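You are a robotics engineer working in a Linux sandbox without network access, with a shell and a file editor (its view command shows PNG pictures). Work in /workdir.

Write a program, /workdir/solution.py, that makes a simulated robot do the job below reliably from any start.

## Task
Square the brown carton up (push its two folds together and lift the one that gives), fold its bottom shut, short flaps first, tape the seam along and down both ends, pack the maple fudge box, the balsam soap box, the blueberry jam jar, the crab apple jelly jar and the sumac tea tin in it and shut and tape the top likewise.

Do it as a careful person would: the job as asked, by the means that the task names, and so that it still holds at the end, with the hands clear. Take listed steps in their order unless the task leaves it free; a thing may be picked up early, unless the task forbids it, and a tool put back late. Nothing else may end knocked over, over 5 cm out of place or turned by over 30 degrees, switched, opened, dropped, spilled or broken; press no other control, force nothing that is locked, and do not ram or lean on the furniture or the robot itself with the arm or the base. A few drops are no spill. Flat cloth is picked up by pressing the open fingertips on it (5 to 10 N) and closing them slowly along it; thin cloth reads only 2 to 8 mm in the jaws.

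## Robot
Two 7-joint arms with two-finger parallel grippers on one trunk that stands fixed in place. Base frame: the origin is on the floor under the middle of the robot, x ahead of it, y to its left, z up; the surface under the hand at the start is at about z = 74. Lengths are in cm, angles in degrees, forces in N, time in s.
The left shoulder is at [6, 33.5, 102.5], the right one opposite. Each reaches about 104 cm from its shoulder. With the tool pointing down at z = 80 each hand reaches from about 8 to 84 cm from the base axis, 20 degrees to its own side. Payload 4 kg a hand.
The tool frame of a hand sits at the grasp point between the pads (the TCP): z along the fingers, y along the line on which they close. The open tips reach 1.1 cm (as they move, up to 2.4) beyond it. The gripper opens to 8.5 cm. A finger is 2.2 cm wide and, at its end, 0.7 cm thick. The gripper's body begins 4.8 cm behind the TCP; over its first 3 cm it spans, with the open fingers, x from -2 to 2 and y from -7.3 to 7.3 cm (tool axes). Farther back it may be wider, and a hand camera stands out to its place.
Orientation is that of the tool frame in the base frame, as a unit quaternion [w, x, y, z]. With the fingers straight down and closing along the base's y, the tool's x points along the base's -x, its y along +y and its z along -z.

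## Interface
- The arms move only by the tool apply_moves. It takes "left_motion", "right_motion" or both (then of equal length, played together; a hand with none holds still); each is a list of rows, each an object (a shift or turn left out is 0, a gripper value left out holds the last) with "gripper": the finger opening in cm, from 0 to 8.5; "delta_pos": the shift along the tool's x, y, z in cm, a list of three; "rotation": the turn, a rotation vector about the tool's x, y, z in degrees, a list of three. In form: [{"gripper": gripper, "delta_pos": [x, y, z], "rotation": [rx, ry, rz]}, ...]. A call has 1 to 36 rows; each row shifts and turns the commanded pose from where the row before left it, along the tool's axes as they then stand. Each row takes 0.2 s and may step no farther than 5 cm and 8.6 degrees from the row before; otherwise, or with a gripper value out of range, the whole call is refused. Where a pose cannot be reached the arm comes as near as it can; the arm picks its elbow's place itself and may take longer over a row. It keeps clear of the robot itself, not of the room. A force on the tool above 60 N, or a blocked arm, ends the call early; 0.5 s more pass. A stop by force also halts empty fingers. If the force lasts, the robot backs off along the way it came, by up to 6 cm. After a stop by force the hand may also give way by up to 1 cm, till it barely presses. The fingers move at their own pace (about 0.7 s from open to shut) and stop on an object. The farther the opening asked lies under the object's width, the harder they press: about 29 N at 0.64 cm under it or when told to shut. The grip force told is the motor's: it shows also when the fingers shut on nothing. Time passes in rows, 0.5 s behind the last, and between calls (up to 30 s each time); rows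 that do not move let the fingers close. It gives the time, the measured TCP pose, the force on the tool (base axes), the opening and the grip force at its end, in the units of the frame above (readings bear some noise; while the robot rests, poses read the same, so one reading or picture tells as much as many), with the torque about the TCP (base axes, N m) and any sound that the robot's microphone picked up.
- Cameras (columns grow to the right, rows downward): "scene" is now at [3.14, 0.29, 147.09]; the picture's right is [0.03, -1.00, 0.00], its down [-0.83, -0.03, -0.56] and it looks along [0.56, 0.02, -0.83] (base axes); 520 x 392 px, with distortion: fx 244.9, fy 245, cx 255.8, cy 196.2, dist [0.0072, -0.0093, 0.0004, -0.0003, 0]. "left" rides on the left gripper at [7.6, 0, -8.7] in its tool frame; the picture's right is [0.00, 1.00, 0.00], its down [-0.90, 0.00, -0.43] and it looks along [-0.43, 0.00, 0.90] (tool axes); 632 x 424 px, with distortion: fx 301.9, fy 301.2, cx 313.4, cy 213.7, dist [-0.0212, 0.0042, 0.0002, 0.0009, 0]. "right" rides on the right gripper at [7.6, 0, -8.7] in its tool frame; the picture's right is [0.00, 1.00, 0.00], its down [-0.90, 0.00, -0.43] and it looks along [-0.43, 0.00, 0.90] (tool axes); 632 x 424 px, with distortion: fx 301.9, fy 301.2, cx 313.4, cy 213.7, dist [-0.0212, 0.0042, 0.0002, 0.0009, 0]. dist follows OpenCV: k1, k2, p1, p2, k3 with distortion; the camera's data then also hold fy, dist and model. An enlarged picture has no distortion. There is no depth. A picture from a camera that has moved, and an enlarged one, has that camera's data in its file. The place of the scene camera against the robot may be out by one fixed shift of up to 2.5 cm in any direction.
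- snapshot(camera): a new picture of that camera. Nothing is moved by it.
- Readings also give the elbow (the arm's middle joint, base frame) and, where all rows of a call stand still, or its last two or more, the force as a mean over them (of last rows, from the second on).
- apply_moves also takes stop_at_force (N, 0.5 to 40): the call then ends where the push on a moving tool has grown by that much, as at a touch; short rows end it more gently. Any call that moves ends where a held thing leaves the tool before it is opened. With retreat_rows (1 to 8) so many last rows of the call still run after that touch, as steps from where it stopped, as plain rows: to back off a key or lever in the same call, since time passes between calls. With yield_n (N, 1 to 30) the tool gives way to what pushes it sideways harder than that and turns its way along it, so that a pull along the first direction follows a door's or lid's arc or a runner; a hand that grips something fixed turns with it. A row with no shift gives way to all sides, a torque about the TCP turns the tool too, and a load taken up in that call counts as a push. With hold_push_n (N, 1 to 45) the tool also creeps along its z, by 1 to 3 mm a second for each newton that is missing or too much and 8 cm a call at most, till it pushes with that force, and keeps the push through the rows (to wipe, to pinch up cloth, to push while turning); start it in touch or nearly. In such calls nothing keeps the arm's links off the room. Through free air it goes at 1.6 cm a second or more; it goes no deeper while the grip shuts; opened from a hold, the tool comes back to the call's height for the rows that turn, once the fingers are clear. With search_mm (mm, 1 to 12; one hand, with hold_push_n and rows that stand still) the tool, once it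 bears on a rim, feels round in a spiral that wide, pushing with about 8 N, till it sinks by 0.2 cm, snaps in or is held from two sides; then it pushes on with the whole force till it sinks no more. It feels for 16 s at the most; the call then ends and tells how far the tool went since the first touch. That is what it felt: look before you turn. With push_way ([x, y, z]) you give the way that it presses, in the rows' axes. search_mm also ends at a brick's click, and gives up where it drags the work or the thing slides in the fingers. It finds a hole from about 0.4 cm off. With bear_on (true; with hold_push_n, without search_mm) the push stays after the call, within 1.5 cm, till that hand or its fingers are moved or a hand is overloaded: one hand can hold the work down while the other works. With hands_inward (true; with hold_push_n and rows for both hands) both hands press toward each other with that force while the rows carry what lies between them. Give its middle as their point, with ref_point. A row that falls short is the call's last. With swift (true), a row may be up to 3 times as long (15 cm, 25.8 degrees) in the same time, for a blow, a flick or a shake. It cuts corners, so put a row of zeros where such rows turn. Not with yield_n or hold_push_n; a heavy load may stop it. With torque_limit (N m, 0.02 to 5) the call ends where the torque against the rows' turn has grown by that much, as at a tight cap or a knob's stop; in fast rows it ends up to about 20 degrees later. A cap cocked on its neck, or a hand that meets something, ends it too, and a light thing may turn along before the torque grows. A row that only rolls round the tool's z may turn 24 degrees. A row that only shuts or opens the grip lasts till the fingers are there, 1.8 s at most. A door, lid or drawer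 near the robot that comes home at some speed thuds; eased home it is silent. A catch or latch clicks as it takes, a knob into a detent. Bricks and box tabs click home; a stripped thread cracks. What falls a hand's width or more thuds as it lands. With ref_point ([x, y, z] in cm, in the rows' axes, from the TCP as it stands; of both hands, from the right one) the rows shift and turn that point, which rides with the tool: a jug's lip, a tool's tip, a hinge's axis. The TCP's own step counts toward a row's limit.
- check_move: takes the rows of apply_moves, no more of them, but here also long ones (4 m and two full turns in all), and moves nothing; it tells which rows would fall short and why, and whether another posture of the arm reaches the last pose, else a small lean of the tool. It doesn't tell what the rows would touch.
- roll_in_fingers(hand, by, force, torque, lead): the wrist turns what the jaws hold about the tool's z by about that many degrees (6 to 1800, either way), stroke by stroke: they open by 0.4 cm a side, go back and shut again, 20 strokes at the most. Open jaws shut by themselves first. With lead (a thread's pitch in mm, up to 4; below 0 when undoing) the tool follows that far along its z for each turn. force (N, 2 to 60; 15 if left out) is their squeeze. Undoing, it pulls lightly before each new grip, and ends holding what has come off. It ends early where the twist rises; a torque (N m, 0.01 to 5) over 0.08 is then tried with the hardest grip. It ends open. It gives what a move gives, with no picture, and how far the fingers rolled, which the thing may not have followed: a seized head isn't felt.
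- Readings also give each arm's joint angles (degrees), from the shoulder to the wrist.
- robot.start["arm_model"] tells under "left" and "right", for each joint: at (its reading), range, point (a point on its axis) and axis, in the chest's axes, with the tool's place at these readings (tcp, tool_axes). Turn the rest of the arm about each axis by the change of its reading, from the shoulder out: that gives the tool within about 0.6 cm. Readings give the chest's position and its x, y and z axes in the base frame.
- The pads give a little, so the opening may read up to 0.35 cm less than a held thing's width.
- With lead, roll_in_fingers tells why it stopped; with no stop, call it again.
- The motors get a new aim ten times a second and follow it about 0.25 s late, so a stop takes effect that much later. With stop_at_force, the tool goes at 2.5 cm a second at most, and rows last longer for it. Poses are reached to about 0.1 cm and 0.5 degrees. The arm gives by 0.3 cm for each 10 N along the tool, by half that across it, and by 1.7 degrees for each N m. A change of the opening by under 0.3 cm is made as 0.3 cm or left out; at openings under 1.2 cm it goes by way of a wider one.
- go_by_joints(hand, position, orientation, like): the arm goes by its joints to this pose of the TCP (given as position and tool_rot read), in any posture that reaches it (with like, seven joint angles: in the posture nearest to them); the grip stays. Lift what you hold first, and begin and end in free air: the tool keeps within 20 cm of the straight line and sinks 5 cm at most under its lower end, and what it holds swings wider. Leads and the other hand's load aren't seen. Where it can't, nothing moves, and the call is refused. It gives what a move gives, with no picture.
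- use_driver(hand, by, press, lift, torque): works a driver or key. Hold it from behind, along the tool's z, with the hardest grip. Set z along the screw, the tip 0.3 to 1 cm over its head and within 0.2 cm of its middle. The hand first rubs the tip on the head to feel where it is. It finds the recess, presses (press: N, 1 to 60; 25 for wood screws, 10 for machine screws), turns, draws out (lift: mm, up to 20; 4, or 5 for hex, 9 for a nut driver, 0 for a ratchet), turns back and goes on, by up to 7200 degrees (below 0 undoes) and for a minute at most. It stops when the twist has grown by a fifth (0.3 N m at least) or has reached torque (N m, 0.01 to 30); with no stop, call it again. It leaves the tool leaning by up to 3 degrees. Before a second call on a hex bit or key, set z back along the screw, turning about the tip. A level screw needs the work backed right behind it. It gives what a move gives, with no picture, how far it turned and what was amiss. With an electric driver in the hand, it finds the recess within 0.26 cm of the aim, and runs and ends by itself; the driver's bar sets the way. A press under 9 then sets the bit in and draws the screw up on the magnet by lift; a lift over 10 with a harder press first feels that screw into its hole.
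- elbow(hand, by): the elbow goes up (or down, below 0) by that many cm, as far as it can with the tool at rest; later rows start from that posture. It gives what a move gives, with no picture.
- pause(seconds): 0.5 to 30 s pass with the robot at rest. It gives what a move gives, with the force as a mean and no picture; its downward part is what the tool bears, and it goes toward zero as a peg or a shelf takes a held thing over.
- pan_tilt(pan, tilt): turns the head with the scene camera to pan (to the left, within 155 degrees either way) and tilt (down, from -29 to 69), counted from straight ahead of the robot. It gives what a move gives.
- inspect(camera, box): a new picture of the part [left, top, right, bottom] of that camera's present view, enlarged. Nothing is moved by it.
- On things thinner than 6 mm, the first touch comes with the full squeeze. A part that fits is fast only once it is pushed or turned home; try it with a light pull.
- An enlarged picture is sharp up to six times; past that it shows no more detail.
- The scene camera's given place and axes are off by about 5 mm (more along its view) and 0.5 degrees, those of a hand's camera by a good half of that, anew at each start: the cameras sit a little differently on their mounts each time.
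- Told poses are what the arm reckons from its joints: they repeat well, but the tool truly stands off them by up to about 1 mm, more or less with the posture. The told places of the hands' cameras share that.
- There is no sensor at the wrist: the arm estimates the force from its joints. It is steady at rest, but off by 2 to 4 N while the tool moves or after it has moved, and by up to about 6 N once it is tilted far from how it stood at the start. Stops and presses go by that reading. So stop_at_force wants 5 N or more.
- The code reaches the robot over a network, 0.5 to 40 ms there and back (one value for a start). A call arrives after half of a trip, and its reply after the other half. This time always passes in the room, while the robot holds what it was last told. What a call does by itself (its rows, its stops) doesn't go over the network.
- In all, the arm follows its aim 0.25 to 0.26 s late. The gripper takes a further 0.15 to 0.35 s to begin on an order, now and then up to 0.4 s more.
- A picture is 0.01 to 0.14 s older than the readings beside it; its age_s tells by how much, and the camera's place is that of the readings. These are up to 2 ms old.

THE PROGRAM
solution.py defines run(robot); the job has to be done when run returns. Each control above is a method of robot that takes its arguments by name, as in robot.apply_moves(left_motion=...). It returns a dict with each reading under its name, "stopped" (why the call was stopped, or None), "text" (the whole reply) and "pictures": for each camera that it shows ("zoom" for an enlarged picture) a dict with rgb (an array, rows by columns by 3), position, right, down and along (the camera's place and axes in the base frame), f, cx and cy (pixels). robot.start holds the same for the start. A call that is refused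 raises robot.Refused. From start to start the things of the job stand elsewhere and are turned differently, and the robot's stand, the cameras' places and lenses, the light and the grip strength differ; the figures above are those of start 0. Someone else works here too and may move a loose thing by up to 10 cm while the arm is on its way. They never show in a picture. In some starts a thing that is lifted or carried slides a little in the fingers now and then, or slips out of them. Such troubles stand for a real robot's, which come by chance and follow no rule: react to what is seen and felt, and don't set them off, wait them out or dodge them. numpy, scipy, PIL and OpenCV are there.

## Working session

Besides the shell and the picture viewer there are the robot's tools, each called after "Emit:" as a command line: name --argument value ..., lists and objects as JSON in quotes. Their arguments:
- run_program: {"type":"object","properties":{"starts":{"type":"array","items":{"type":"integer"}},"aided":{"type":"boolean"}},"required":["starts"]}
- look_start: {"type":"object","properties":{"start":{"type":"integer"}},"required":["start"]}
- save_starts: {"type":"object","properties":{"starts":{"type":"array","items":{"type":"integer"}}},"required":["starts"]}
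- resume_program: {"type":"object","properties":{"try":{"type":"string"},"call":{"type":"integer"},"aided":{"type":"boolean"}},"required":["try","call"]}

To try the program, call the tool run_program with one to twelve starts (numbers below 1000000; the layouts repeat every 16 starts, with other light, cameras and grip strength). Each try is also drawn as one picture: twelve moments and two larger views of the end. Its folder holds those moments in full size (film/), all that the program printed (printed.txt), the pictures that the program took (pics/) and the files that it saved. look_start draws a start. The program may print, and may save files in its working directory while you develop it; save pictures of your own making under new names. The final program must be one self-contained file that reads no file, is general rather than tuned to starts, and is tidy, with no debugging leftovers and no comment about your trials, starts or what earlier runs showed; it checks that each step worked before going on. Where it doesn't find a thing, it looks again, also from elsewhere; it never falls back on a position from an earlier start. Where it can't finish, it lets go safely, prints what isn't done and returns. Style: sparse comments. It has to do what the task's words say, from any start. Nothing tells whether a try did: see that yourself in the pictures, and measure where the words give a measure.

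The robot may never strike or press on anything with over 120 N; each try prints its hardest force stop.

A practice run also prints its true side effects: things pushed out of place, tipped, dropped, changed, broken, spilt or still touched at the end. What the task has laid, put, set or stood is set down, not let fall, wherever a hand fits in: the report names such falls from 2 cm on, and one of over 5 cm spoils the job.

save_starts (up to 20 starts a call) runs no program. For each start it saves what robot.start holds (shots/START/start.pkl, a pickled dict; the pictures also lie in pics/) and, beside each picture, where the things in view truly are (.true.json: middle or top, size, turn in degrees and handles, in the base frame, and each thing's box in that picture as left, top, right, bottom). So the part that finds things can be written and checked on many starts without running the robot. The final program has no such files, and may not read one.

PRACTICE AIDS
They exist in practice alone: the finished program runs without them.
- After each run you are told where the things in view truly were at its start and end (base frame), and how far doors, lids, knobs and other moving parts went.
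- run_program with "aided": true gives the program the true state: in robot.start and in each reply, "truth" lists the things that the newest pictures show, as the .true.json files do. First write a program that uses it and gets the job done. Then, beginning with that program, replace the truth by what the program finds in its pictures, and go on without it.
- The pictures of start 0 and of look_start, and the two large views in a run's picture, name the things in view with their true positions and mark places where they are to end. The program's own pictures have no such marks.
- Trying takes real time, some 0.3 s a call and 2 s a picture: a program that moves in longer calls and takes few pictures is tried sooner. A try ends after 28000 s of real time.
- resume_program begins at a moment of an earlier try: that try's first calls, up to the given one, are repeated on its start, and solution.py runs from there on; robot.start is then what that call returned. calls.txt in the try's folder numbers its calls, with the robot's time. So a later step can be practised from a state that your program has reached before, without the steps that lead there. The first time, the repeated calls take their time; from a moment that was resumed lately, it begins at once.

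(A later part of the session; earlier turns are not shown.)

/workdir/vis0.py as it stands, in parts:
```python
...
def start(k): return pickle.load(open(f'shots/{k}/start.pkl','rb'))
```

```bash
cd /workdir && sed -n 600,961p src/d_job.py
```

```text
        level = hands.bear('left', 20) - astride(90)[0][2]
        self.expect(abs(level) < 0.8, 'the left long flap is not down')
        hands.lift_off('right')
        hands.go(right=shifted(hands.aim['right'], UP * 5 - box.l * 8))
        self.block(box, HALF_LONG, HALF_WIDE, box.c[2] + 0.3)

    def aside(self, box, pose):
        """From astride the seam to the left long flap, out of the tape gun's way."""
        press = touching(box.at(0, 6.8, CARD / 2), UP, leaning(box.l, 26), 5)
        return [shifted(pose, UP * 4), (pose[0] + UP * 5 + box.l * 9, between(pose, press, 0.5)[1]),
                shifted(press, UP * 4 + box.l * 3), shifted(press, UP * 0.4)]

    # Taping

    def gun_pose(self, origin, axes):
        return origin + axes @ GUN_GRASP, axes @ leaning(X, 0)

    def roller_at(self, p, n, way, pitch, cant=0):
        """The roller touches p on a face with the normal n and rolls along way; pitch 0 is nose straight in."""
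        axes = np.column_stack([-n, -way, np.cross(n, way)]) @ rot(X, cant) @ rot(UP, -pitch)
        return self.gun_pose(p + n * 1.2 - axes @ GUN_ROLLER, axes)

    def on_far(self, box, depth, below, pitch, cant):
        return self.roller_at(box.at(HALF_LONG - depth, 0, CARD / 2 - below), box.s, UP, pitch, cant)

    def behind(self, box, cant):
        """The room between the right wrist and the leaflet while the tape is set on the far wall."""
        p, R = self.on_far(box, -1.2, TAIL, -88, cant)
        return self.hands.from_blocks(p - R[:, 2] * 31, 'leaflet') - 5

    def cant(self, box):
        """Steering the roller a little lifts the wrist away from the leaflet."""
        return next((cant for cant in range(0, 16, 2) if self.behind(box, cant) > 1.5), 16)

    def raising(self, gun, turn, end):
        """The grip cannot bear the gun lying flat, so it is tipped up with its nose on the table."""
        ring = A([[cosd(a), sind(a), 0] for a in range(0, 360, 15)])
        hull = np.vstack([GUN_ROLLER + 1.2 * ring - 2.5 * UP, at_height(GUN_HUB, -2.5) + 5.35 * ring,
                          [[5, -2.4, -2.8], [5, 3.2, -2.8], [21.5, -3.6, -2.8], [22.5, -2, -2.8]]])
        start, poses = gun.at(GUN_GRASP[0]), []
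        for t in np.linspace(0, 1, 9):
            axes = rot(UP, gun.yaw + turn * t) @ rot([1, 0.5, 0], 62 * t)
            origin = start + (end - start) * t - axes @ GUN_GRASP
            poses.append(self.gun_pose(at_height(origin, TABLE - (hull @ axes.T)[:, 2].min()), axes))
        return poses

    def gun_ways(self, gun, box):
        """Ways to take the gun up to the far end of the seam, to lay the tape and to come back."""
        top = box.at(z=CARD / 2)
        far, near, s = top + box.s * HALF_LONG, top - box.s * HALF_LONG, box.s
        ready = self.on_far(box, -1.4, -2, -88, self.cant(box))
        seam = [self.on_far(box, 1, TAIL, -88, self.cant(box)), self.roller_at(far, UP, -s, -20),
                self.roller_at(near, UP, -s, -30), self.roller_at(near - s * 1.6 - UP * TAIL, -s, -UP, 12),
                self.roller_at(near - s * 4 + UP * 5, -s, -UP, 45)]
        for turn in (-30, -50, -70):
            for back in (0, 10):
                grasp = gun.at(GUN_GRASP[0])
                end = A([min(grasp[0], 48) - back * 0.5, np.clip(grasp[1], -60, -50), 0])
                tip = self.raising(gun, turn - gun.yaw + 5, end)
                hang = shifted(tip[-1], UP * 5)
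                beside = self.roller_at(top - box.l * 17 - s * 2 + UP * 2, UP, -s, 0)
                beside = beside[0], rot(UP, -25) @ beside[1]
                there = [hang, beside]
                yield {'right': [shifted(tip[0], UP * 20)] + tip + there + [ready] + seam + (tip + there)[::-1],
                       'tip': tip, 'there': there}

    def watch_gun(self):
        slip = self.eyes.gun_in_hand()
        if slip is not None:
            self.slip = slip - self.as_taken
        return slip is not None and np.all(np.abs(self.slip) < [3, 1, 3, 20])

    def despite_slip(self, pose):
        """The hand's pose that puts the gun where it would be if it sat in the fingers just as it was taken."""
        axes = pose[1] @ leaning(X, 0).T
        hub, axes = pose[0] + axes @ (GUN_HUB - GUN_GRASP), axes @ rot(Y, -self.slip[3])
        return self.gun_pose(hub - axes @ (GUN_HUB + self.slip[:3]), axes)

    def carry_gun(self, poses, step=0.8, turn=4):
        if not self.hands.move(right=[self.despite_slip(pose) for pose in poses], step=step, turn=turn, laden=True):
            self.expect(self.hands.holds('right'), 'the tape gun slipped out', Miss)
            raise Trouble('the tape gun is held up: %s' % (self.hands.now['stopped'] or 'out of reach'))

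    def sliding(self, goal, turn):
        """The way along the table. A gun that stands on its edge is held by its roll and tipped over there."""
        gun, middle, side = self.gun, A([8.5, 0, 0]), np.sign(self.gun.tipped)
        grasp, foot = ROLL_GRASP if side else GUN_GRASP, A([0, 2.8 * side, -2.6])
        for t in np.linspace(0, 1, 13):
            axes = rot(UP, gun.yaw + turn * max(0, 1.5 * t - 0.5))
            p = gun.at(*middle) + (goal.at(*middle) - gun.at(*middle)) * min(1, 1.5 * t)
            yield p + axes @ (grasp - middle), axes
        for tilt in (rot(X, -side * a) for a in range(15, 46, 15) if side):
            yield p + axes @ (foot + tilt @ (grasp - foot) - middle), axes @ tilt

    def swivelling(self, goal, turn):
        """Lifted by its handle's end, the gun swivels down in the fingers and can be laid on its other side."""
        gun, reach = self.gun, 27.7
        end, hanging = gun.at(-2.3), goal.at(4, 0, reach + 1)
        yield end, rot(UP, gun.yaw)
        for t in np.linspace(0, 1, 7):
            p = at_height(end + (hanging - end) * t, hanging[2])
            yield p, rot(UP, gun.yaw + turn * t) @ rot(Y, -28 * t)
        yield hanging + goal.s * 12, rot(UP, gun.yaw + turn) @ rot(Y, 35)
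        for a in range(70, -1, -10):
            p = goal.at(reach * (1 - cosd(a)) - 3.6, 0, reach * sind(a) + 3.6 * cosd(a) - 2.6)
            yield p, rot(UP, gun.yaw + turn) @ rot(Y, a / 2)

    def room_along(self, path):
        return min(self.hands.room_at(pose, 'left') for pose in densify(path, 4, 8))

    def gun_moves(self, goal):
        route, reversed_by = (self.swivelling, 180) if self.gun.tipped == 180 else (self.sliding, 0)
        turn = wrap(goal.yaw - self.gun.yaw + reversed_by)
        for by in (turn, turn - 360 * np.sign(turn)):
            for side in (1, -1):
                way = [(p, axes @ leaning(side * X, 0)) for p, axes in route(goal, by)]
                path = [shifted(way[0], UP * 18)] + way
                if self.room_along(path[:2]) > 0 and self.hands.cost('right', path) < 10:
                    yield {'right': path, 'cost': abs(by) / 90 - side}

    def bring_gun_home(self):
        """Where the whole way home is out of reach, the gun first goes to a place in easy reach."""
        home = self.gun_home
        easy = A([max(45, self.edge + 16), -45, GUN_LEVEL])
        yaws = home.yaw + A([0, -45, 45, -90, 90, 180])
        for goal in [home] + [Spot(easy - frame(yaw)[0] * 8.5, yaw) for yaw in yaws]:
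            room = self.gun_room(self.gun, np.linspace(0, goal.at(8.5) - self.gun.at(8.5), 15))
            options = room.min() > min(room[0], 2) - 0.5 and list(self.gun_moves(goal))
            if options:
                self.gun = goal if self.shift_gun(options, 8.5) else self.gun
                return
        if not (abs(self.gun.tipped) == 90 and self.draw_gun(self.gun, grasp=ROLL_GRASP) or self.draw_gun(self.gun)):
            self.drag_gun()

    def shift_gun(self, options, gap):
        hands, path, there = self.hands, self.best(options)['right'], False
        hands.travel('right', path, gap)
        if hands.move(right=path[1], step=1.5, stop_at_force=12):
            hands.grip(right=1.5)
            there = hands.holds('right') and hands.move(right=path[2:], step=1.5, turn=6, laden=True, stop_at_force=20)
            hands.grip(right=gap)
        return there

    def gun_room(self, gun, shifts):
        p = at_height(gun.c, GUN_LEVEL) + np.outer(range(-6, 23, 4), gun.s)[:, None] + shifts
        return np.minimum(self.hands.from_blocks(p), self.from_leaflet(p)).min(axis=0)

    def way_out(self, gun):
        def merit(way):
            room = self.gun_room(gun, np.outer([3, 6, 9, 12], way))
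            return np.minimum(8, room).sum() + way @ unit(self.gun_home.c - gun.c)

        return max((frame(yaw)[0] for yaw in range(-165, -29, 15)), key=merit)

    def draw_gun(self, gun, slope=0, grasp=(0, 0, 0)):
        """Draws the gun into the open by its handle or its roll and lowers it. False where the hand has no room."""
        by, low, options = self.way_out(gun) * 14, GUN_LEVEL + grasp[2], []
        for along, side, lean in itertools.product((-2, 1), (1, -1), (-35, -18, 0, 18, 35)):
            p = gun.at(*grasp) + (gun.s * cosd(slope) - UP * sind(slope)) * along
            p, R = at_height(p, max(p[2], low) + abs(lean) / 30), rot(gun.s, lean) @ leaning(side * gun.s, 0)
            path = [(at, R) for at in (p - R[:, 2] * 14, p, p + by, at_height(p + by, low + 1))]
            room = self.room_along(path)
            if room > -0.8 and self.hands.cost('right', path) < 10:
                options.append({'right': path, 'cost': abs(lean) / 8 + along * slope / 30 - 3 * min(1, room)})
        if options and self.shift_gun(options, 8.5 if grasp[2] else 6):
            self.gun = Spot(at_height(gun.c + by, GUN_LEVEL), gun.yaw)
        return bool(options)

    def drag_gun(self):
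        gun, by, options = self.gun, self.way_out(self.gun) * 12, []
        top = gun.at(GUN_HUB[0], GUN_HUB[1] * cosd(gun.tipped), 3 + 5.5 * abs(sind(gun.tipped)))
        for yaw, lean in itertools.product(range(0, 360, 45), (-20, 20)):
            press = touching(top, UP, leaning(frame(yaw)[0], lean), 0)
            path = [shifted(press, UP * 12), press, shifted(press, by)]
            options.append({'right': path, 'cost': -3 * min(2, self.room_along(path))})
        self.hands.drag('right', self.best(options)['right'][1], 0, by)

    def tidy_gun(self):
        """Sees to it that the gun lies flat in its place, also after it has slipped."""
        for _ in range(10):
            self.hands.withdraw('right')
            gun = self.eyes.gun_as_it_lies(self.gun)
            if not gun:
                handle = self.gun_home and self.eyes.propped_handle()
                self.expect(handle and self.draw_gun(handle, handle.tipped), 'the tape gun is not to be had')
                continue
            home = self.gun_home = self.gun_home or gun
            self.gun = gun
            if not gun.tipped and norm(gun.c - home.c) < 2.5 and abs(wrap(gun.yaw - home.yaw)) < 12:
                return
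            self.bring_gun_home()
        raise Trouble('the tape gun is not back in its place')

    def take_gun(self):
        hands, before = self.hands, self.gun
        hands.travel('right', self.best(list(self.gun_ways(before, self.box)))['right'], gap=6.5)
        self.gun = self.eyes.gun(before) or before
        self.expect(self.gun is not before and self.gun.near(before, 3, 10), 'the tape gun has moved', Miss)
        plan = min(self.gun_ways(self.gun, self.box),
                   key=lambda way: hands.arm['right'].follow(way['right'], hands.joints('right')[None])[0])
        hands.go(right=shifted(plan['tip'][0], UP * 7))
        self.expect(hands.move(right=plan['tip'][0], step=1.5, stop_at_force=12), 'a hand came down on the gun', Miss)
        hands.grip(right=0)
        self.as_taken, self.slip = self.eyes.gun_in_hand(), np.zeros(4)
        taken = 1.7 < hands.gap('right') < 2.6 and self.as_taken is not None and norm(self.as_taken[:3]) < 1.2
        self.expect(taken, 'the right hand missed the tape gun', Miss)
        self.gun_home, self.gun_back = self.gun_home or self.gun, plan['there'][:1] + plan['tip'][::-1]
        self.beside = plan['there'][1]
        self.carry_gun(plan['tip'][1:], 2, 8)
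        self.carry_gun(plan['there'], 3, 8)

    def put_gun_back(self):
        self.watch_gun()
        self.carry_gun(self.gun_back[:1], 3, 8)
        self.watch_gun()
        self.carry_gun(self.gun_back[1:], 2, 8)

    def feel_wall(self, pose_at, twist):
        """Brings the roller to a wall until the gun twists that much; tells how far in from its expected place."""
        hands, across = self.hands, self.box.l
        free = hands.torque('right') @ across
        for depth in np.arange(-1.0, 1.9, 0.3):
            self.carry_gun([pose_at(depth)], 3)
            grown = (hands.torque('right') @ across - free) / twist
            if grown > 1:
                return depth - min(0.35 * (grown - 1), 0.3)
        return 1.0

    def lay_tape(self, firmer):
        """Up the far wall, along the seam and down the near wall. True if the tape was heard to run all the way."""
        hands, box = self.hands, self.box
        s, top, cant = box.s, box.at(z=CARD / 2), self.cant(box)
        far, near = top + s * HALF_LONG, top - s * HALF_LONG

        def runs(poses, step):
            hands.heard = ''
            self.carry_gun(poses, step)
            return 'rip' in hands.heard

        def on_far(depth, below=TAIL):
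            return self.on_far(box, depth, below, -88, cant)

        def on_top(along, pitch, depth=0.65):
            return self.roller_at(top + s * along - UP * (depth + firmer), UP, -s, pitch)

        def on_near(depth, below, pitch):
            return self.roller_at(near + s * depth - UP * below, -s, -UP, pitch)

        def round_corner(depth, pitch):
            return [on_near(depth, -0.6, 50), on_near(depth, -0.6, pitch)]

        self.carry_gun([on_far(-1.4, -2)], 3, 8)
        self.watch_gun()
        self.carry_gun([on_far(-1.3)], 2)
        wall = self.feel_wall(on_far, -0.35)
        # The fingers give under the roller's push, so the push has to deepen on the way.
        deep = wall + firmer
        up = [on_far(deep + 1.1), on_far(deep + 1.35, TAIL - 1), self.on_far(box, deep + 2, 0, -84, cant / 2)]
        if not runs(up, 0.7):
            self.carry_gun([on_far(-1.4, -2), self.beside], 3, 8)
            return False
        corner = far - s * (wall - 0.1)
        self.carry_gun([self.roller_at(corner - n * (1.7 - 1.05 * t), n, way, -84 + 63 * t, cant * (1 - t) / 2)
                        for t in np.linspace(0, 1, 7)[1:] for way, n in [flap_axes(s, 90 * t)]])
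        self.watch_gun()
        along = runs([on_top(3, -20)], 0.8)
        if abs(box.local(hands.pose('left')[0])[1]) < 5.5:
            aside = self.aside(box, hands.pose('left'))
            hands.lift_off('left', 4)
            hands.go(left=aside[1:], grip={'left': 5})
            hands.bear('left', 22)
        self.watch_gun()
        end = -HALF_LONG - wall + 0.1
        along &= runs([on_top(-5, -22), on_top(end, -28), on_top(end - 1, -30, 0.5)], 0.8)
        # A steeper gun keeps the hand off the robot's shoulder.
        for pitch in (12, 16, 20, 24, 28):
            if hands.reaches('right', [self.despite_slip(pose) for pose in round_corner(-wall - 2.2, pitch)]):
                break
        self.carry_gun(round_corner(-wall - 1.6, pitch), 0.8, 6)
        self.watch_gun()
        self.carry_gun([on_near(-wall - 1.5, 1.5, pitch)])
        deep = self.feel_wall(lambda depth: on_near(depth - wall, 1.5, pitch), 0.11 + 0.009 * pitch) - wall + firmer
        down = runs([on_near(deep + 0.4, 1.5, pitch), on_near(deep + 0.75, TAIL, pitch)], 0.5)
        # Drawing the gun away parts the tape.
        away = [on_near(deep - 1.5, TAIL, pitch + 8), on_near(deep - 2.5, 1, 35), on_near(deep - 3, -5, 45)]
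        self.carry_gun(away, 1.5, 6)
        self.carry_gun([self.beside], 3, 8)
        return along and down

    def leave_gun(self):
        self.hands.grip(right=5)
        self.gun_back = None
        self.tidy_gun()

    def follow_carton(self):
        """The gun may have pushed the carton. Behind the left arm, only a clear shift can be told."""
        found = self.eyes.sure(self.eyes.carton(self.box, HALF_LONG, HALF_WIDE, self.box.c[2]), 0.3)
        if found and found.near(self.box, 5, 15) and not found.near(self.box, 1.2, 3):
            self.box = found
            self.block(found, HALF_LONG, HALF_WIDE, found.c[2] + 0.3)
        self.hands.bear('left', 20)

    def tape(self):
        hands, heard, seen, passes = self.hands, False, False, 0
        self.gun_home = None
        for _ in range(7):
            try:
                self.take_gun()
                while not heard and passes < 3 and self.watch_gun():
                    heard = self.lay_tape(0.15 * passes)
                    passes += 1
                self.put_gun_back()
                self.leave_gun()
            except Miss as miss:
                print('Once more: %s.' % miss)
                self.leave_gun()
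                self.follow_carton()
            if heard or passes == 3:
                seen = self.eyes.taped(self.box)
                if seen or passes == 3:
                    break
                print('Once more: the tape does not show all the way.')
                heard = False
        hands.lift_off('left', 4)
        hands.go(left=shifted(hands.aim['left'], self.box.l * 8 + UP * 4))
        hands.park('left')
        self.expect(heard or seen, 'the tape does not take')

    def let_go(self):
        """Puts the tape gun down if it is held, and takes the hands away."""
        hands = self.hands
        try:
            if self.gun_back and hands.holds('right'):
                hands.settle('right')
                hands.move(right=shifted(hands.aim['right'], UP * 10), step=1, laden=True)
                self.carry_gun([self.beside], 2)
                self.put_gun_back()
                hands.grip(right=5)
            hands.back_off(*HANDS)
        except (Trouble, hands.robot.Refused) as trouble:
            print('The hands stay where they are: %s.' % trouble)

    def steps(self):
        return [('finding the things', self.survey), ('making room', self.make_room),
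                ('squaring the carton up', self.square), ('folding the first short flap', self.lock),
                ('standing the carton up', self.stand_up), ('shutting the bottom', self.shut),
                ('taping the bottom', self.tape), ('turning the carton over', self.turn_over),
                ('packing', self.pack), ('shutting the top', self.shut), ('taping the top', self.tape)]


def run(robot):
    job = Job(robot)
    steps = job.steps()
    for i, (name, step) in enumerate(steps):
        try:
            step()
        except Exception as trouble:
            print('Stopped while %s: %s.' % (name, trouble))
            print('Not done: %s.' % ', '.join(name for name, _ in steps[i:]))
            job.let_go()
            return
    print('The carton is packed and taped.')
```

```bash
cd /workdir && cat src/b_hands.py
```

```text
# Balls round a hand: x, y, z in tool axes and the radius.
HAND_BALLS = A([[0, 0, 0.5, 2], [0, 4, -0.3, 1.9], [0, -4, -0.3, 1.9], [0, 4.6, -5, 2.9], [0, -4.6, -5, 2.9],
                [0, 0, -11, 4.2], [8.2, 0, -9.8, 2.6], [4.5, 2, -15, 3.6], [4.5, -2, -15, 3.6],
                [-4.4, 0, -10, 2.3], [0, 0, -19, 4.5], [0, 0, -25, 4.7]])
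BALL_RADII = np.r_[HAND_BALLS[:, 3], 5, 4.7, 4.7, 4.7, 6, 5, 5]
POSTS = (((6, 33.5), 107, 6), ((6, -33.5), 107, 6), ((0, 0), 150, 5))


def as_rows(poses):
    return [{'delta_pos': (a[1].T @ (b[0] - a[0])).tolist(), 'rotation': np.degrees(rotvec(a[1].T @ b[1])).tolist()}
            for a, b in zip(poses, poses[1:])]


class Hands:
    """Moves the hands through poses (position, axes) in the base frame, round the blocks that stand in the room."""

    def __init__(self, robot):
        self.robot = robot
        self.now = robot.start
        self.arm = {h: Arm(robot.start, h) for h in HANDS}
        self.aim = {h: self.pose(h) for h in HANDS}
        self.blocks = {}
        self.heard = ''
        self.random = np.random.default_rng(0)

    def pose(self, hand):
        w, x, y, z = self.now[hand + '_tool_rot']
        return A(self.now[hand + '_position']), Rot.from_quat([x, y, z, w]).as_matrix()

    def force(self, hand):
        return A(self.now[hand + '_force'])

    def torque(self, hand):
        return A(self.now[hand + '_torque'])

    def gap(self, hand):
        return self.now[hand + '_finger_gap']

    def holds(self, hand):
        return self.now[hand + '_grip_force'] > 4 and self.gap(hand) > 0.15

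    def joints(self, hand):
        return np.radians(self.now[hand + '_joint angles'])

    def take(self, reply):
        self.now = reply
        self.heard += str(reply.get('heard') or '')

    def settle(self, *hands):
        self.aim.update({h: self.pose(h) for h in hands})

    def paced(self, paths):
        """Splits the rows in which a joint would turn too fast to keep up."""
        q, out = {h: self.joints(h)[None] for h in paths}, {h: paths[h][:1] for h in paths}
        for i in range(1, max(map(len, paths.values()))):
            q, before = {h: self.arm[h].solve(paths[h][i], q[h], 6)[0] for h in paths}, q
            n = min(4, 1 + int(max(np.abs(q[h] - before[h]).max() for h in paths) / np.radians(9)))
            for h in paths:
                out[h] += [between(paths[h][i - 1], paths[h][i], (k + 1) / n) for k in range(n)]
        return out

    def move(self, step=3.5, turn=8.0, grip=None, rest=0, laden=False, **options):
        """left and right are a pose or equally long lists of poses. False if the move was cut short."""
        paths = {h: options.pop(h) for h in HANDS if h in options}
        paths = {h: [p] if isinstance(p, tuple) else list(p) for h, p in paths.items()}
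        grip = grip or {}
        dense = {h: [self.aim[h]] for h in HANDS if h in paths or h in grip}
        for i in range(max(map(len, paths.values()), default=0)):
            legs = {h: (dense[h][-1], paths[h][i] if h in paths else dense[h][-1]) for h in dense}
            n = max(steps(a, b, step, turn) for a, b in legs.values())
            for h, (a, b) in legs.items():
                dense[h] += [between(a, b, (k + 1) / n) for k in range(n)]
        todo = {h: poses[1:] + poses[-1:] * rest for h, poses in (self.paced(dense) if laden else dense).items()}
        first = next(iter(todo))
        false_alarms = 0
        while todo[first]:
            rows = {}
            for h in todo:
                rows[h + '_motion'] = as_rows([self.aim[h]] + todo[h][:36])
                if h in grip:
                    rows[h + '_motion'][0]['gripper'] = float(grip[h])
            self.take(self.robot.apply_moves(**rows, **options))
            stopped = self.now['stopped']
            if not stopped and not any('out of reach' in key for key in self.now):
                self.aim.update({h: todo[h][:36][-1] for h in todo})
                todo = {h: todo[h][36:] for h in todo}
                continue
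            self.settle(*(HANDS if stopped else todo))
            false_alarms += 1
            if 'left the tool' not in (stopped or '') or false_alarms > 4 \
                    or laden and any(h + ' hand' in stopped for h in todo):
                return False
            # Letting go of what a hand only pressed on counts as losing it: carry on from the row reached.
            row = int(re.search(r'row (\d+)', stopped + ' row 1').group(1)) - 1
            todo = {h: todo[h][min(row, len(todo[h]) - 1):] for h in todo}
            n = max(steps(self.aim[h], todo[h][0], step, turn) for h in todo)
            todo = {h: [between(self.aim[h], todo[h][0], k / n) for k in range(1, n)] + todo[h] for h in todo}
        return True

    def reaches(self, hand, poses):
        reply = self.robot.check_move(**{hand + '_motion': as_rows([self.aim[hand]] + poses)})
        return not any('fall short' in key for key in reply)

    def go(self, **how):
        if not self.move(**how):
            raise Trouble('a move was cut short: %s' % (self.now['stopped'] or 'out of reach'))

    def grip(self, **gaps):
        self.move(grip=gaps, rest=1)

    def bear(self, hand, newtons):
        """Presses straight down and keeps pressing. Gives the height of the TCP."""
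        way = self.aim[hand][1].T @ -UP
        self.move(**{hand: self.aim[hand]}, rest=5, hold_push_n=newtons, bear_on=True, push_way=way.tolist())
        self.settle(hand)
        return self.pose(hand)[0][2]

    def lift_off(self, hand, by=2.5):
        self.go(**{hand: shifted(self.pose(hand), UP * by)}, step=0.8)
        self.settle(hand)

    def drag(self, hand, pose, gap, by):
        """Presses the fingertips on a light thing and draws it along the table."""
        self.travel(hand, [shifted(pose, UP * 12), pose, shifted(pose, by)], gap)
        if self.move(**{hand: shifted(pose, UP * 0.4)}, step=2, stop_at_force=12):
            self.bear(hand, 10)
            self.move(**{hand: shifted(self.aim[hand], by)}, step=0.5, hold_push_n=10,
                      push_way=(pose[1].T @ -UP).tolist())
        self.lift_off(hand, 4)

    def feel_down(self, hand, way):
        """Follows the way down until what the hand holds rests on something; a touch has to repeat to count."""
        touched = np.inf
        while True:
            rest = [pose for pose in way[:-1] if pose[0][2] < self.aim[hand][0][2] - 0.1] + way[-1:]
            through = self.move(**{hand: rest}, step=1.2, stop_at_force=7, laden=True)
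            height = self.pose(hand)[0][2] - way[-1][0][2]
            if through or not self.holds(hand) or not 1.3 < height < touched - 0.8:
                return height
            touched = height

    def withdraw(self, hand):
        self.settle(hand)
        if self.gap(hand) < 1:
            self.grip(**{hand: 2.5})
        p, R = self.aim[hand]
        if p[2] < 102:
            back = p - R[:, 2] * 4
            self.move(**{hand: [(back, R), (at_height(back, min(104, p[2] + 12)), R)]}, step=2)
            self.settle(hand)

    def back_off(self, *hands):
        for hand in hands:
            self.withdraw(hand)
        self.park(*hands)

    def balls(self, hand, q):
        p, R, points, _ = self.arm[hand].forward(q)
        shoulder, elbow, wrist = points[:, 1], points[:, 3], points[:, 5]
        links = [wrist + (elbow - wrist) * t for t in (0, 0.25, 0.5, 0.75, 1)]
        links += [elbow + (shoulder - elbow) * t for t in (0.25, 0.5)]
        hand_balls = p[:, None] + HAND_BALLS[:, :3] @ R.transpose(0, 2, 1)
        return np.concatenate([hand_balls, np.stack(links, axis=1)], axis=1)

    def from_blocks(self, p, only=None):
        gaps = [np.full(np.shape(p)[:-1], 99.0)]
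        for centre, axes, half in (block for name, block in self.blocks.items() if only in (None, name)):
            out = np.abs((p - centre) @ axes) - half
            gaps.append(norm(np.maximum(out, 0)) + np.minimum(out.max(axis=-1), 0))
        return np.min(gaps, axis=0)

    def from_arm(self, p, hand):
        return (norm(p[..., None, :] - self.balls(hand, self.joints(hand)[None])[0]) - BALL_RADII).min(axis=-1)

    def room_at(self, pose, other=None):
        p = pose[0] + HAND_BALLS[:, :3] @ pose[1].T
        gaps = np.minimum(self.from_blocks(p), self.from_arm(p, other) - 4 if other else 99)
        return (gaps - HAND_BALLS[:, 3]).min()

    def clearance(self, hand, q):
        balls = self.balls(hand, q)
        gaps = [balls[..., 2] - TABLE - 6.5, self.from_blocks(balls), self.from_arm(balls, HANDS[hand == 'left'])]
        for foot, top, radius in POSTS:
            gap = np.hypot(norm(balls[..., :2] - foot), np.maximum(balls[..., 2] - top, 0)) - radius
            gap[:, -2:] = 99
            gaps.append(gap)
        return (np.min(gaps, axis=0) - BALL_RADII).min(axis=-1)

    def rate(self, hand, poses):
        """The postures at the first pose from which all the poses can be reached, and their costs, best first."""
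        arm, now = self.arm[hand], self.joints(hand)[None]
        near, ok = arm.solve(poses[0], now, 30)
        q = np.vstack([near[ok], arm.postures(poses[0])])
        if not len(q):
            return q, np.empty(0)
        cost = arm.follow(poses, q) + 0.06 * np.abs(q - now).sum(axis=1)
        order = np.argsort(cost)[:np.isfinite(cost).sum()]
        return q[order], cost[order]

    def cost(self, hand, poses):
        return min(self.rate(hand, poses)[1], default=np.inf)

    def route(self, hand, goal, direct):
        """Postures to go through by the joints, or None."""
        arm, start = self.arm[hand], self.joints(hand)
        at_start, at_goal = self.clearance(hand, A([start, goal]))
        t = np.linspace(0, 1, 25)

        def free(a, b, at_a, at_b):
            a, b = np.broadcast_arrays(np.atleast_2d(a), np.atleast_2d(b))
            q = a[:, None] + (b - a)[:, None] * t[:, None]
            wanted = np.minimum(3, np.minimum(at_a - 0.4 + 6 * t, at_b - 0.4 + 6 * (1 - t)))
            return (self.clearance(hand, q.reshape(-1, 7)).reshape(len(q), -1) >= wanted).all(axis=1)

        if direct and free(start, goal, at_start, at_goal)[0]:
            return [goal]
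        for spread in (0.15, 0.3, 0.5, 0.8):
            vias = start + (goal - start) * self.random.uniform(0, 1, (120, 1))
            vias = np.clip(vias + self.random.normal(0, spread, vias.shape), arm.low + 0.1, arm.high - 0.1)
            vias = vias[self.clearance(hand, vias) > 4]
            if len(vias):
                vias = vias[free(start, vias, at_start, 9)]
            if len(vias):
                vias = vias[free(vias, goal, 9, at_goal)]
            if len(vias):
                return [vias[np.argmin(norm(vias - start) + norm(vias - goal))], goal]
        return None

    def swing(self, hand, q, pose=None):
        p, R = pose or (part[0] for part in self.arm[hand].forward(q[None])[:2])
        x, y, z, w = Rot.from_matrix(R).as_quat().tolist()
        self.take(self.robot.go_by_joints(hand=hand, position=p.tolist(), orientation=[w, x, y, z],
                                          like=np.degrees(q).tolist()))
        self.settle(hand)
        if self.now['stopped']:
            raise Trouble('the %s arm met something on its way' % hand)

    def straight(self, hand, poses, strain):
        """A clear way in straight lines to the first pose that strains the arm little more, or None."""
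        arm, start, goal = self.arm[hand], self.aim[hand], poses[0]
        for level in (0, 100, 106):
            vias = [(at_height(p, max(level, p[2])), R) for p, R in (between(start, goal, t) for t in (0.15, 0.85))]
            way = densify([start] + vias * (level > 0) + [goal], 4.5, 8.4)
            q = [self.joints(hand)[None]]
            for pose in way[1:]:
                step, ok = arm.solve(pose, q[-1], 6)
                if not ok[0]:
                    break
                q.append(step)
            else:
                q = np.vstack(q)
                room, row = self.clearance(hand, q), np.arange(len(q))
                wanted = np.minimum(3, np.minimum(room[0] + row / 2, room[-1] + row[::-1] / 2) - 0.7)
                if (room >= wanted).all() and arm.strain(q[1:]).max() < max(3, arm.strain(q[:1])[0]) \
                        and arm.follow(poses, q[-1:])[0] < strain + 0.5:
                    return way[1:]
        return None

    def travel(self, hand, poses, gap=None):
        """Takes an empty hand to the first pose, in a posture from which it can go on through the others."""
        if gap is not None and abs(gap - self.gap(hand)) > 0.3:
            self.grip(**{hand: gap})
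        goals, costs = self.rate(hand, poses)
        way = len(goals) and self.straight(hand, poses, costs[0])
        if way and self.move(**{hand: way}, step=4.6, turn=8.5):
            return
        if way and self.now['stopped']:
            raise Trouble('the %s arm met something on its way' % hand)
        for attempt, goal in enumerate(np.repeat(goals[:4], 2, axis=0)):
            route = self.route(hand, goal, direct=attempt % 2 == 0)
            try:
                for i, b in enumerate(route or []):
                    a = self.joints(hand)
                    n = max(1, int(np.ceil(np.max(np.abs(b - a) / np.radians([50] * 4 + [70, 60, 200])))))
                    for k in range(1, n + 1):
                        self.swing(hand, a + (b - a) * k / n, poses[0] if (i, k) == (len(route) - 1, n) else None)
            except self.robot.Refused:
                continue
            if route:
                return
        raise Trouble('the %s hand finds no way to its work' % hand)

    def park(self, *hands):
        for hand in hands:
            p = A([34, SIDE[hand] * 45, 103.0])
            if norm(self.pose(hand)[0] - p) > 2:
                x = self.aim[hand][1][:, 0]
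                self.travel(hand, [(p, leaning(unit(at_height(x, 0) - 0.3 * X), 0))])
```

View /workdir/runs/094_start169/film.png

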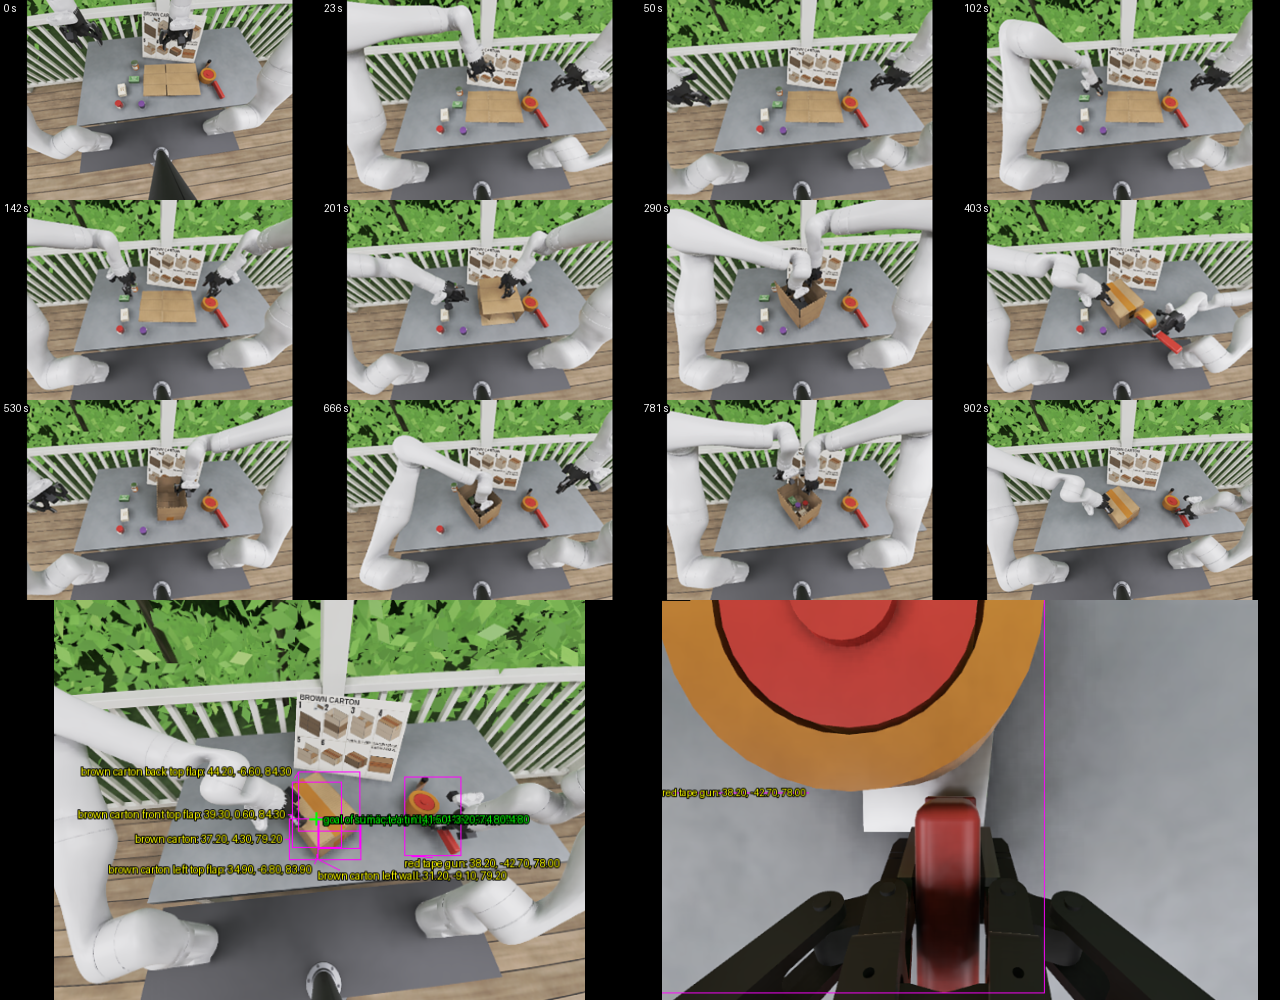

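```bash
cd /workdir && cat x_raw.py | cut -c1-160; cat b.py | cut -c1-160
```

```text
def run(robot):
    robot = Counted(robot)
    job = Job(robot); hands = job.hands
    job.eyes.pan = -5; job.eyes.wide()
    job.leaflet = Spot([76.5, -1.5, TABLE], 6)
    job.eyes.leaflet = lambda: job.leaflet
    job.find_leaflet()
    job.box = Spot([47.05, -8.1, ON_FLAPS], 23); job.block(job.box, HALF_LONG, HALF_WIDE, ON_FLAPS + .3)
    job.gun = job.gun_home = Spot([48.5, -55, GUN_LEVEL], 20)
    for k in ('gun_as_it_lies', 'propped_handle'):
        def wrapped(*a, f=getattr(job.eyes, k), k=k):
            t = time.process_time(); g = f(*a); T = TT.get('red tape gun', {})
            print(k, g and (g.c.round(1), round(g.yaw), g.tipped), 'true', T.get('centre'), T.get('yaw'), T.get('tilt'), 'cpu %.0f' % (time.process_time() - t))
            robot.snapshot(camera='scene')
            return g
        setattr(job.eyes, k, wrapped)
    hands.grip(right=5)
    hands.withdraw("right"); job.take_gun_down(); robot.snapshot(camera="scene"); job.tidy_gun()
#!/usr/bin/env python3
"""b.py [final] [eyes=dev|real] [from=RUN:STEP] [last=N] [snap=1,2] [box=l,t,r,b] [x=extra.py]"""
import sys,glob,pickle,base64,ast
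o=dict(a.split('=') if '=' in a else (a,1) for a in sys.argv[1:])
rd=lambda f:open('src/'+f).read()
if 'final' in o: s=rd('a_kin.py')+rd('b_hands.py')+rd('c_eyes.py')+rd('d_job.py')
else:
    e=rd('dev_eyes.py') if o.get('eyes','real')=='dev' else rd('c_eyes.py')+rd('dev_check.py')
    s=rd('a_kin.py')+rd('b_hands.py')+e+rd('d_job.py')+rd('dev_run.py')
    if 'x' in o: s+=open(o['x']).read()
    state,first=None,0
    if 'from' in o:
        run,first=o['from'].split(':'); first=int(first); d=sorted(glob.glob(f'runs/{run}*'))[-1]
        raw=open(f'{d}/state{first}.pkl','rb').read(); state=base64.b64encode(raw).decode()
        print('resume',d,'call',pickle.loads(raw)['calls'])
    ints=lambda k:[int(x) for x in o[k].split(',')] if k in o else []
    s+=f"\n\nSTATE={state!r}\nFIRST,LAST={first},{int(o.get('last',99))}\nSNAP={ints('snap')}\nTRUTH={ints('truth')}\nBOX={ints('box')}\n"
ast.parse(s); open('solution.py','w').write(s)
```

```bash
cd /workdir && cat > solution.py <<'E'
def run(robot):
    print(robot.start['text'][:1500])
    robot.snapshot(camera='scene')
E
cat src/a_kin.py
```

```text
"""Squares up a flat carton, shuts and tapes its bottom, packs five goods, shuts and tapes its top."""
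import itertools
import re
from collections import namedtuple

import cv2
import numpy as np
from scipy.optimize import least_squares
from scipy.spatial.transform import Rotation as Rot

A = np.array
X, Y, UP = np.eye(3)
HANDS = ('left', 'right')
SIDE = {'left': 1, 'right': -1}

TABLE = 74.0
# The carton: inside length and width, the height from flap hinge to flap hinge, the flaps and the card.
LONG, WIDE, TALL, FLAP, CARD = 24.0, 17.0, 10.2, 8.4, 0.33
HALF_LONG, HALF_WIDE = LONG / 2 + CARD, WIDE / 2 + CARD
ON_FLAPS, ON_BOTTOM = TABLE + FLAP + TALL + 0.1, TABLE + TALL + CARD / 2
# Length, width and height of the goods, in the order of packing.
GOODS = {'maple fudge box': (8.5, 5.0, 3.5), 'balsam soap box': (7.5, 4.8, 2.8), 'blueberry jam jar': (4.8, 4.8, 6.0),
         'crab apple jelly jar': (4.8, 4.8, 6.0), 'sumac tea tin': (5.1, 5.1, 6.2)}
# The tape gun, from the middle of its handle, x toward its nose and z up as it lies.
GUN_LEVEL = TABLE + 2.8
GUN_GRASP, GUN_HUB, GUN_ROLLER = A([4.6, 0, 0]), A([12.29, 2.62, 2.4]), A([22.94, -3.38, 0])
# Where the roll is taken when the gun stands on its edge.
ROLL_GRASP = A([12, 0, 5.7])
# How far the tape goes down the end walls.
TAIL = 6.3


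class Trouble(Exception):
    pass


class Miss(Trouble):
    """A trouble that has spoilt nothing, so that the step can be begun again."""


def sind(a):
    return np.sin(np.radians(a))


def cosd(a):
    return np.cos(np.radians(a))


def norm(v):
    return np.linalg.norm(v, axis=-1)


def unit(v):
    v = A(v, float)
    return v / norm(v)[..., None]


def wrap(a, period=360):
    return (a + period / 2) % period - period / 2


def rot(axis, deg):
    return Rot.from_rotvec(unit(axis) * np.radians(deg)).as_matrix()


def rotvec(R):
    return Rot.from_matrix(R).as_rotvec()


def frame(yaw):
    return A([cosd(yaw), sind(yaw), 0]), A([-sind(yaw), cosd(yaw), 0])


class Spot:
    """Where a thing stands: its middle c, its yaw, its level axes s (ahead) and l (left), and how far it has tipped."""

    def __init__(self, c, yaw, tipped=0):
        self.c, self.yaw, self.tipped = A(c, float), float(yaw), tipped
        self.s, self.l = frame(yaw)

    def at(self, s=0, l=0, z=0):
        return self.c + self.s * s + self.l * l + UP * z

    def local(self, p):
        return (A(p) - self.c) @ rot(UP, self.yaw)

    def toward(self, other, t):
        return Spot(self.c + (other.c - self.c) * t, self.yaw + (other.yaw - self.yaw) * t)

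    def near(self, other, cm, degrees):
        return norm((self.c - other.c)[:2]) < cm and abs(self.yaw - other.yaw) < degrees


def at_height(p, z):
    return A([p[0], p[1], z])


def outside(p, spot, half_s, half_l):
    """The level distance of points from a rectangle, below zero inside it."""
    out = np.abs(spot.local(p)[..., :2]) - [half_s, half_l]
    return norm(np.maximum(out, 0)) + np.minimum(out.max(axis=-1), 0)


def from_good(p, name, spot):
    length, width, _ = GOODS[name]
    if length == width:
        return norm(spot.local(p)[..., :2]) - width / 2
    return outside(p, spot, length / 2, width / 2)


def tool(z, x):
    """Tool axes with the fingers along z and the camera's side toward x."""
    z = unit(z)
    x = unit(x - z * (x @ z))
    return np.column_stack([x, np.cross(z, x), z])


def leaning(toward, deg):
    """Fingers down, the wrist leaning to the side that the camera is on."""
    return tool(-UP * cosd(deg) - toward * sind(deg), toward)


def tip_reach(gap):
    return 2.38 - 1.25 * (gap / 8.5) ** 2.4


def touching(p, n, R, gap):
    """The pose in which the fingertips rest at p on a surface with the normal n."""
    return p + n * (1.1 * abs(R[:, 0] @ n) + (gap / 2 + 0.7) * abs(R[:, 1] @ n)) - R[:, 2] * tip_reach(gap), R


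def shifted(pose, by):
    return pose[0] + by, pose[1]


def between(a, b, t):
    return a[0] + (b[0] - a[0]) * t, a[1] @ Rot.from_rotvec(rotvec(a[1].T @ b[1]) * t).as_matrix()


def steps(a, b, step, turn):
    n = max(norm(b[0] - a[0]) / step, np.degrees(norm(rotvec(a[1].T @ b[1]))) / turn)
    return max(1, int(np.ceil(n - 1e-6)))


def densify(poses, step, turn):
    out = [poses[0]]
    for a, b in zip(poses, poses[1:]):
        n = steps(a, b, step, turn)
        out += [between(a, b, (k + 1) / n) for k in range(n)]
    return out


class Arm:
    """Kinematics of one arm in the base frame, for many postures (rows of q, in radians) at once."""

    def __init__(self, start, hand):
        model = start['arm_model'][hand]
        chest, axes = A(start['chest position']), A(start['chest axes']).T
        self.side = SIDE[hand]
        self.at = np.radians(model['at'])
        self.low, self.high = np.radians(model['range']).T
        self.point = A(model['point']) @ axes.T + chest
        self.axis = unit(model['axis']) @ axes.T
        self.tcp = axes @ model['tcp'] + chest
        self.axes = axes @ A(model['tool_axes']).T
        self.cross = [np.cross(np.eye(3), a) for a in self.axis]

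    def forward(self, q):
        R, t = np.tile(np.eye(3), (len(q), 1, 1)), np.zeros((len(q), 3))
        points, axes = np.empty((2, len(q), 7, 3))
        for i, angle in enumerate((q - self.at).T[:, :, None, None]):
            points[:, i], axes[:, i] = R @ self.point[i] + t, R @ self.axis[i]
            K = self.cross[i]
            R = R @ (np.eye(3) + np.sin(angle) * K + (1 - np.cos(angle)) * (K @ K))
            t = points[:, i] - R @ self.point[i]
        return R @ self.tcp + t, R @ self.axes, points, axes

    def solve(self, pose, q, rounds):
        for _ in range(rounds):
            p, R, points, axes = self.forward(q)
            miss = np.hstack([(pose[0] - p) / 30, rotvec(pose[1] @ R.transpose(0, 2, 1))])
            size = norm(miss)
            if size.max() < 4e-3:
                break
            J = np.concatenate([np.cross(axes, p[:, None] - points) / 30, axes], axis=2)
            miss *= np.minimum(1, 0.5 / (size + 1e-9))[:, None]
            gain = np.linalg.solve(J.transpose(0, 2, 1) @ J + 2e-3 * np.eye(6), miss[..., None])
            q = np.clip(q + (J @ gain)[..., 0], self.low, self.high)
        return q, size < 1e-2

    def strain(self, q):
        """Grows near the joints' ends, the table, the robot's middle and a stretched wrist."""
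        _, _, points, _ = self.forward(q)
        room = np.degrees(np.minimum(q - self.low, self.high - q))
        elbow, wrist = points[:, 3], points[:, 5]
        cost = 4 * np.sum(np.maximum(0, 1 - room / [25, 25, 25, 15, 25, 20, 25]) ** 2, axis=1)
        cost += 6 * np.maximum(0, 1 - room.min(axis=1) / 5)
        cost += (np.maximum(0, 112 - elbow[:, 2]) / 12) ** 2
        cost += (np.maximum(0, 34 - self.side * elbow[:, 1]) / 14) ** 2
        cost += (np.maximum(0, 22 - norm(wrist[:, :2])) / 5) ** 2
        cost += np.maximum(0, 1 - np.abs(np.degrees(q[:, 5])) / 20) ** 2 * 2
        return cost + 0.05 * (q[:, 2] ** 2 + q[:, 4] ** 2) + 0.5 * (q[:, 1] < 0)

    def follow(self, poses, q):
        """The worst strain on the way through the poses, for each first posture."""
        worst = np.zeros(len(q))
        live = np.arange(len(q))
        for pose in densify(poses, 3, 7):
            q, ok = self.solve(pose, q, 6)
            worst[live[~ok]] = np.inf
            q, live = q[ok], live[ok]
            if not len(q):
                break
            worst[live] = np.maximum(worst[live], self.strain(q))
        return worst

    def postures(self, pose):
        seeds = [[q1, 40, q3, 80, q5, q6, 0] for q1 in (-70, -35, 0, 35, 70) for q3 in (-70, -35, 0, 35, 70)
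                 for q5, q6 in ((0, 70), (80, 60), (-80, 60), (0, -50), (80, -60), (-80, -60))]
        q = np.radians(seeds)
        _, R, _, axes = self.forward(q)
        spin = np.arctan2(np.sum(np.cross(R[..., 0], pose[1][:, 0]) * axes[:, 6], axis=1), R[..., 0] @ pose[1][:, 0])
        q[:, 6] = np.clip(spin, self.low[6], self.high[6])
        q, ok = self.solve(pose, q, 30)
        q = q[ok]
        return q[np.unique(np.round(q / 0.3), axis=0, return_index=True)[1]]
```

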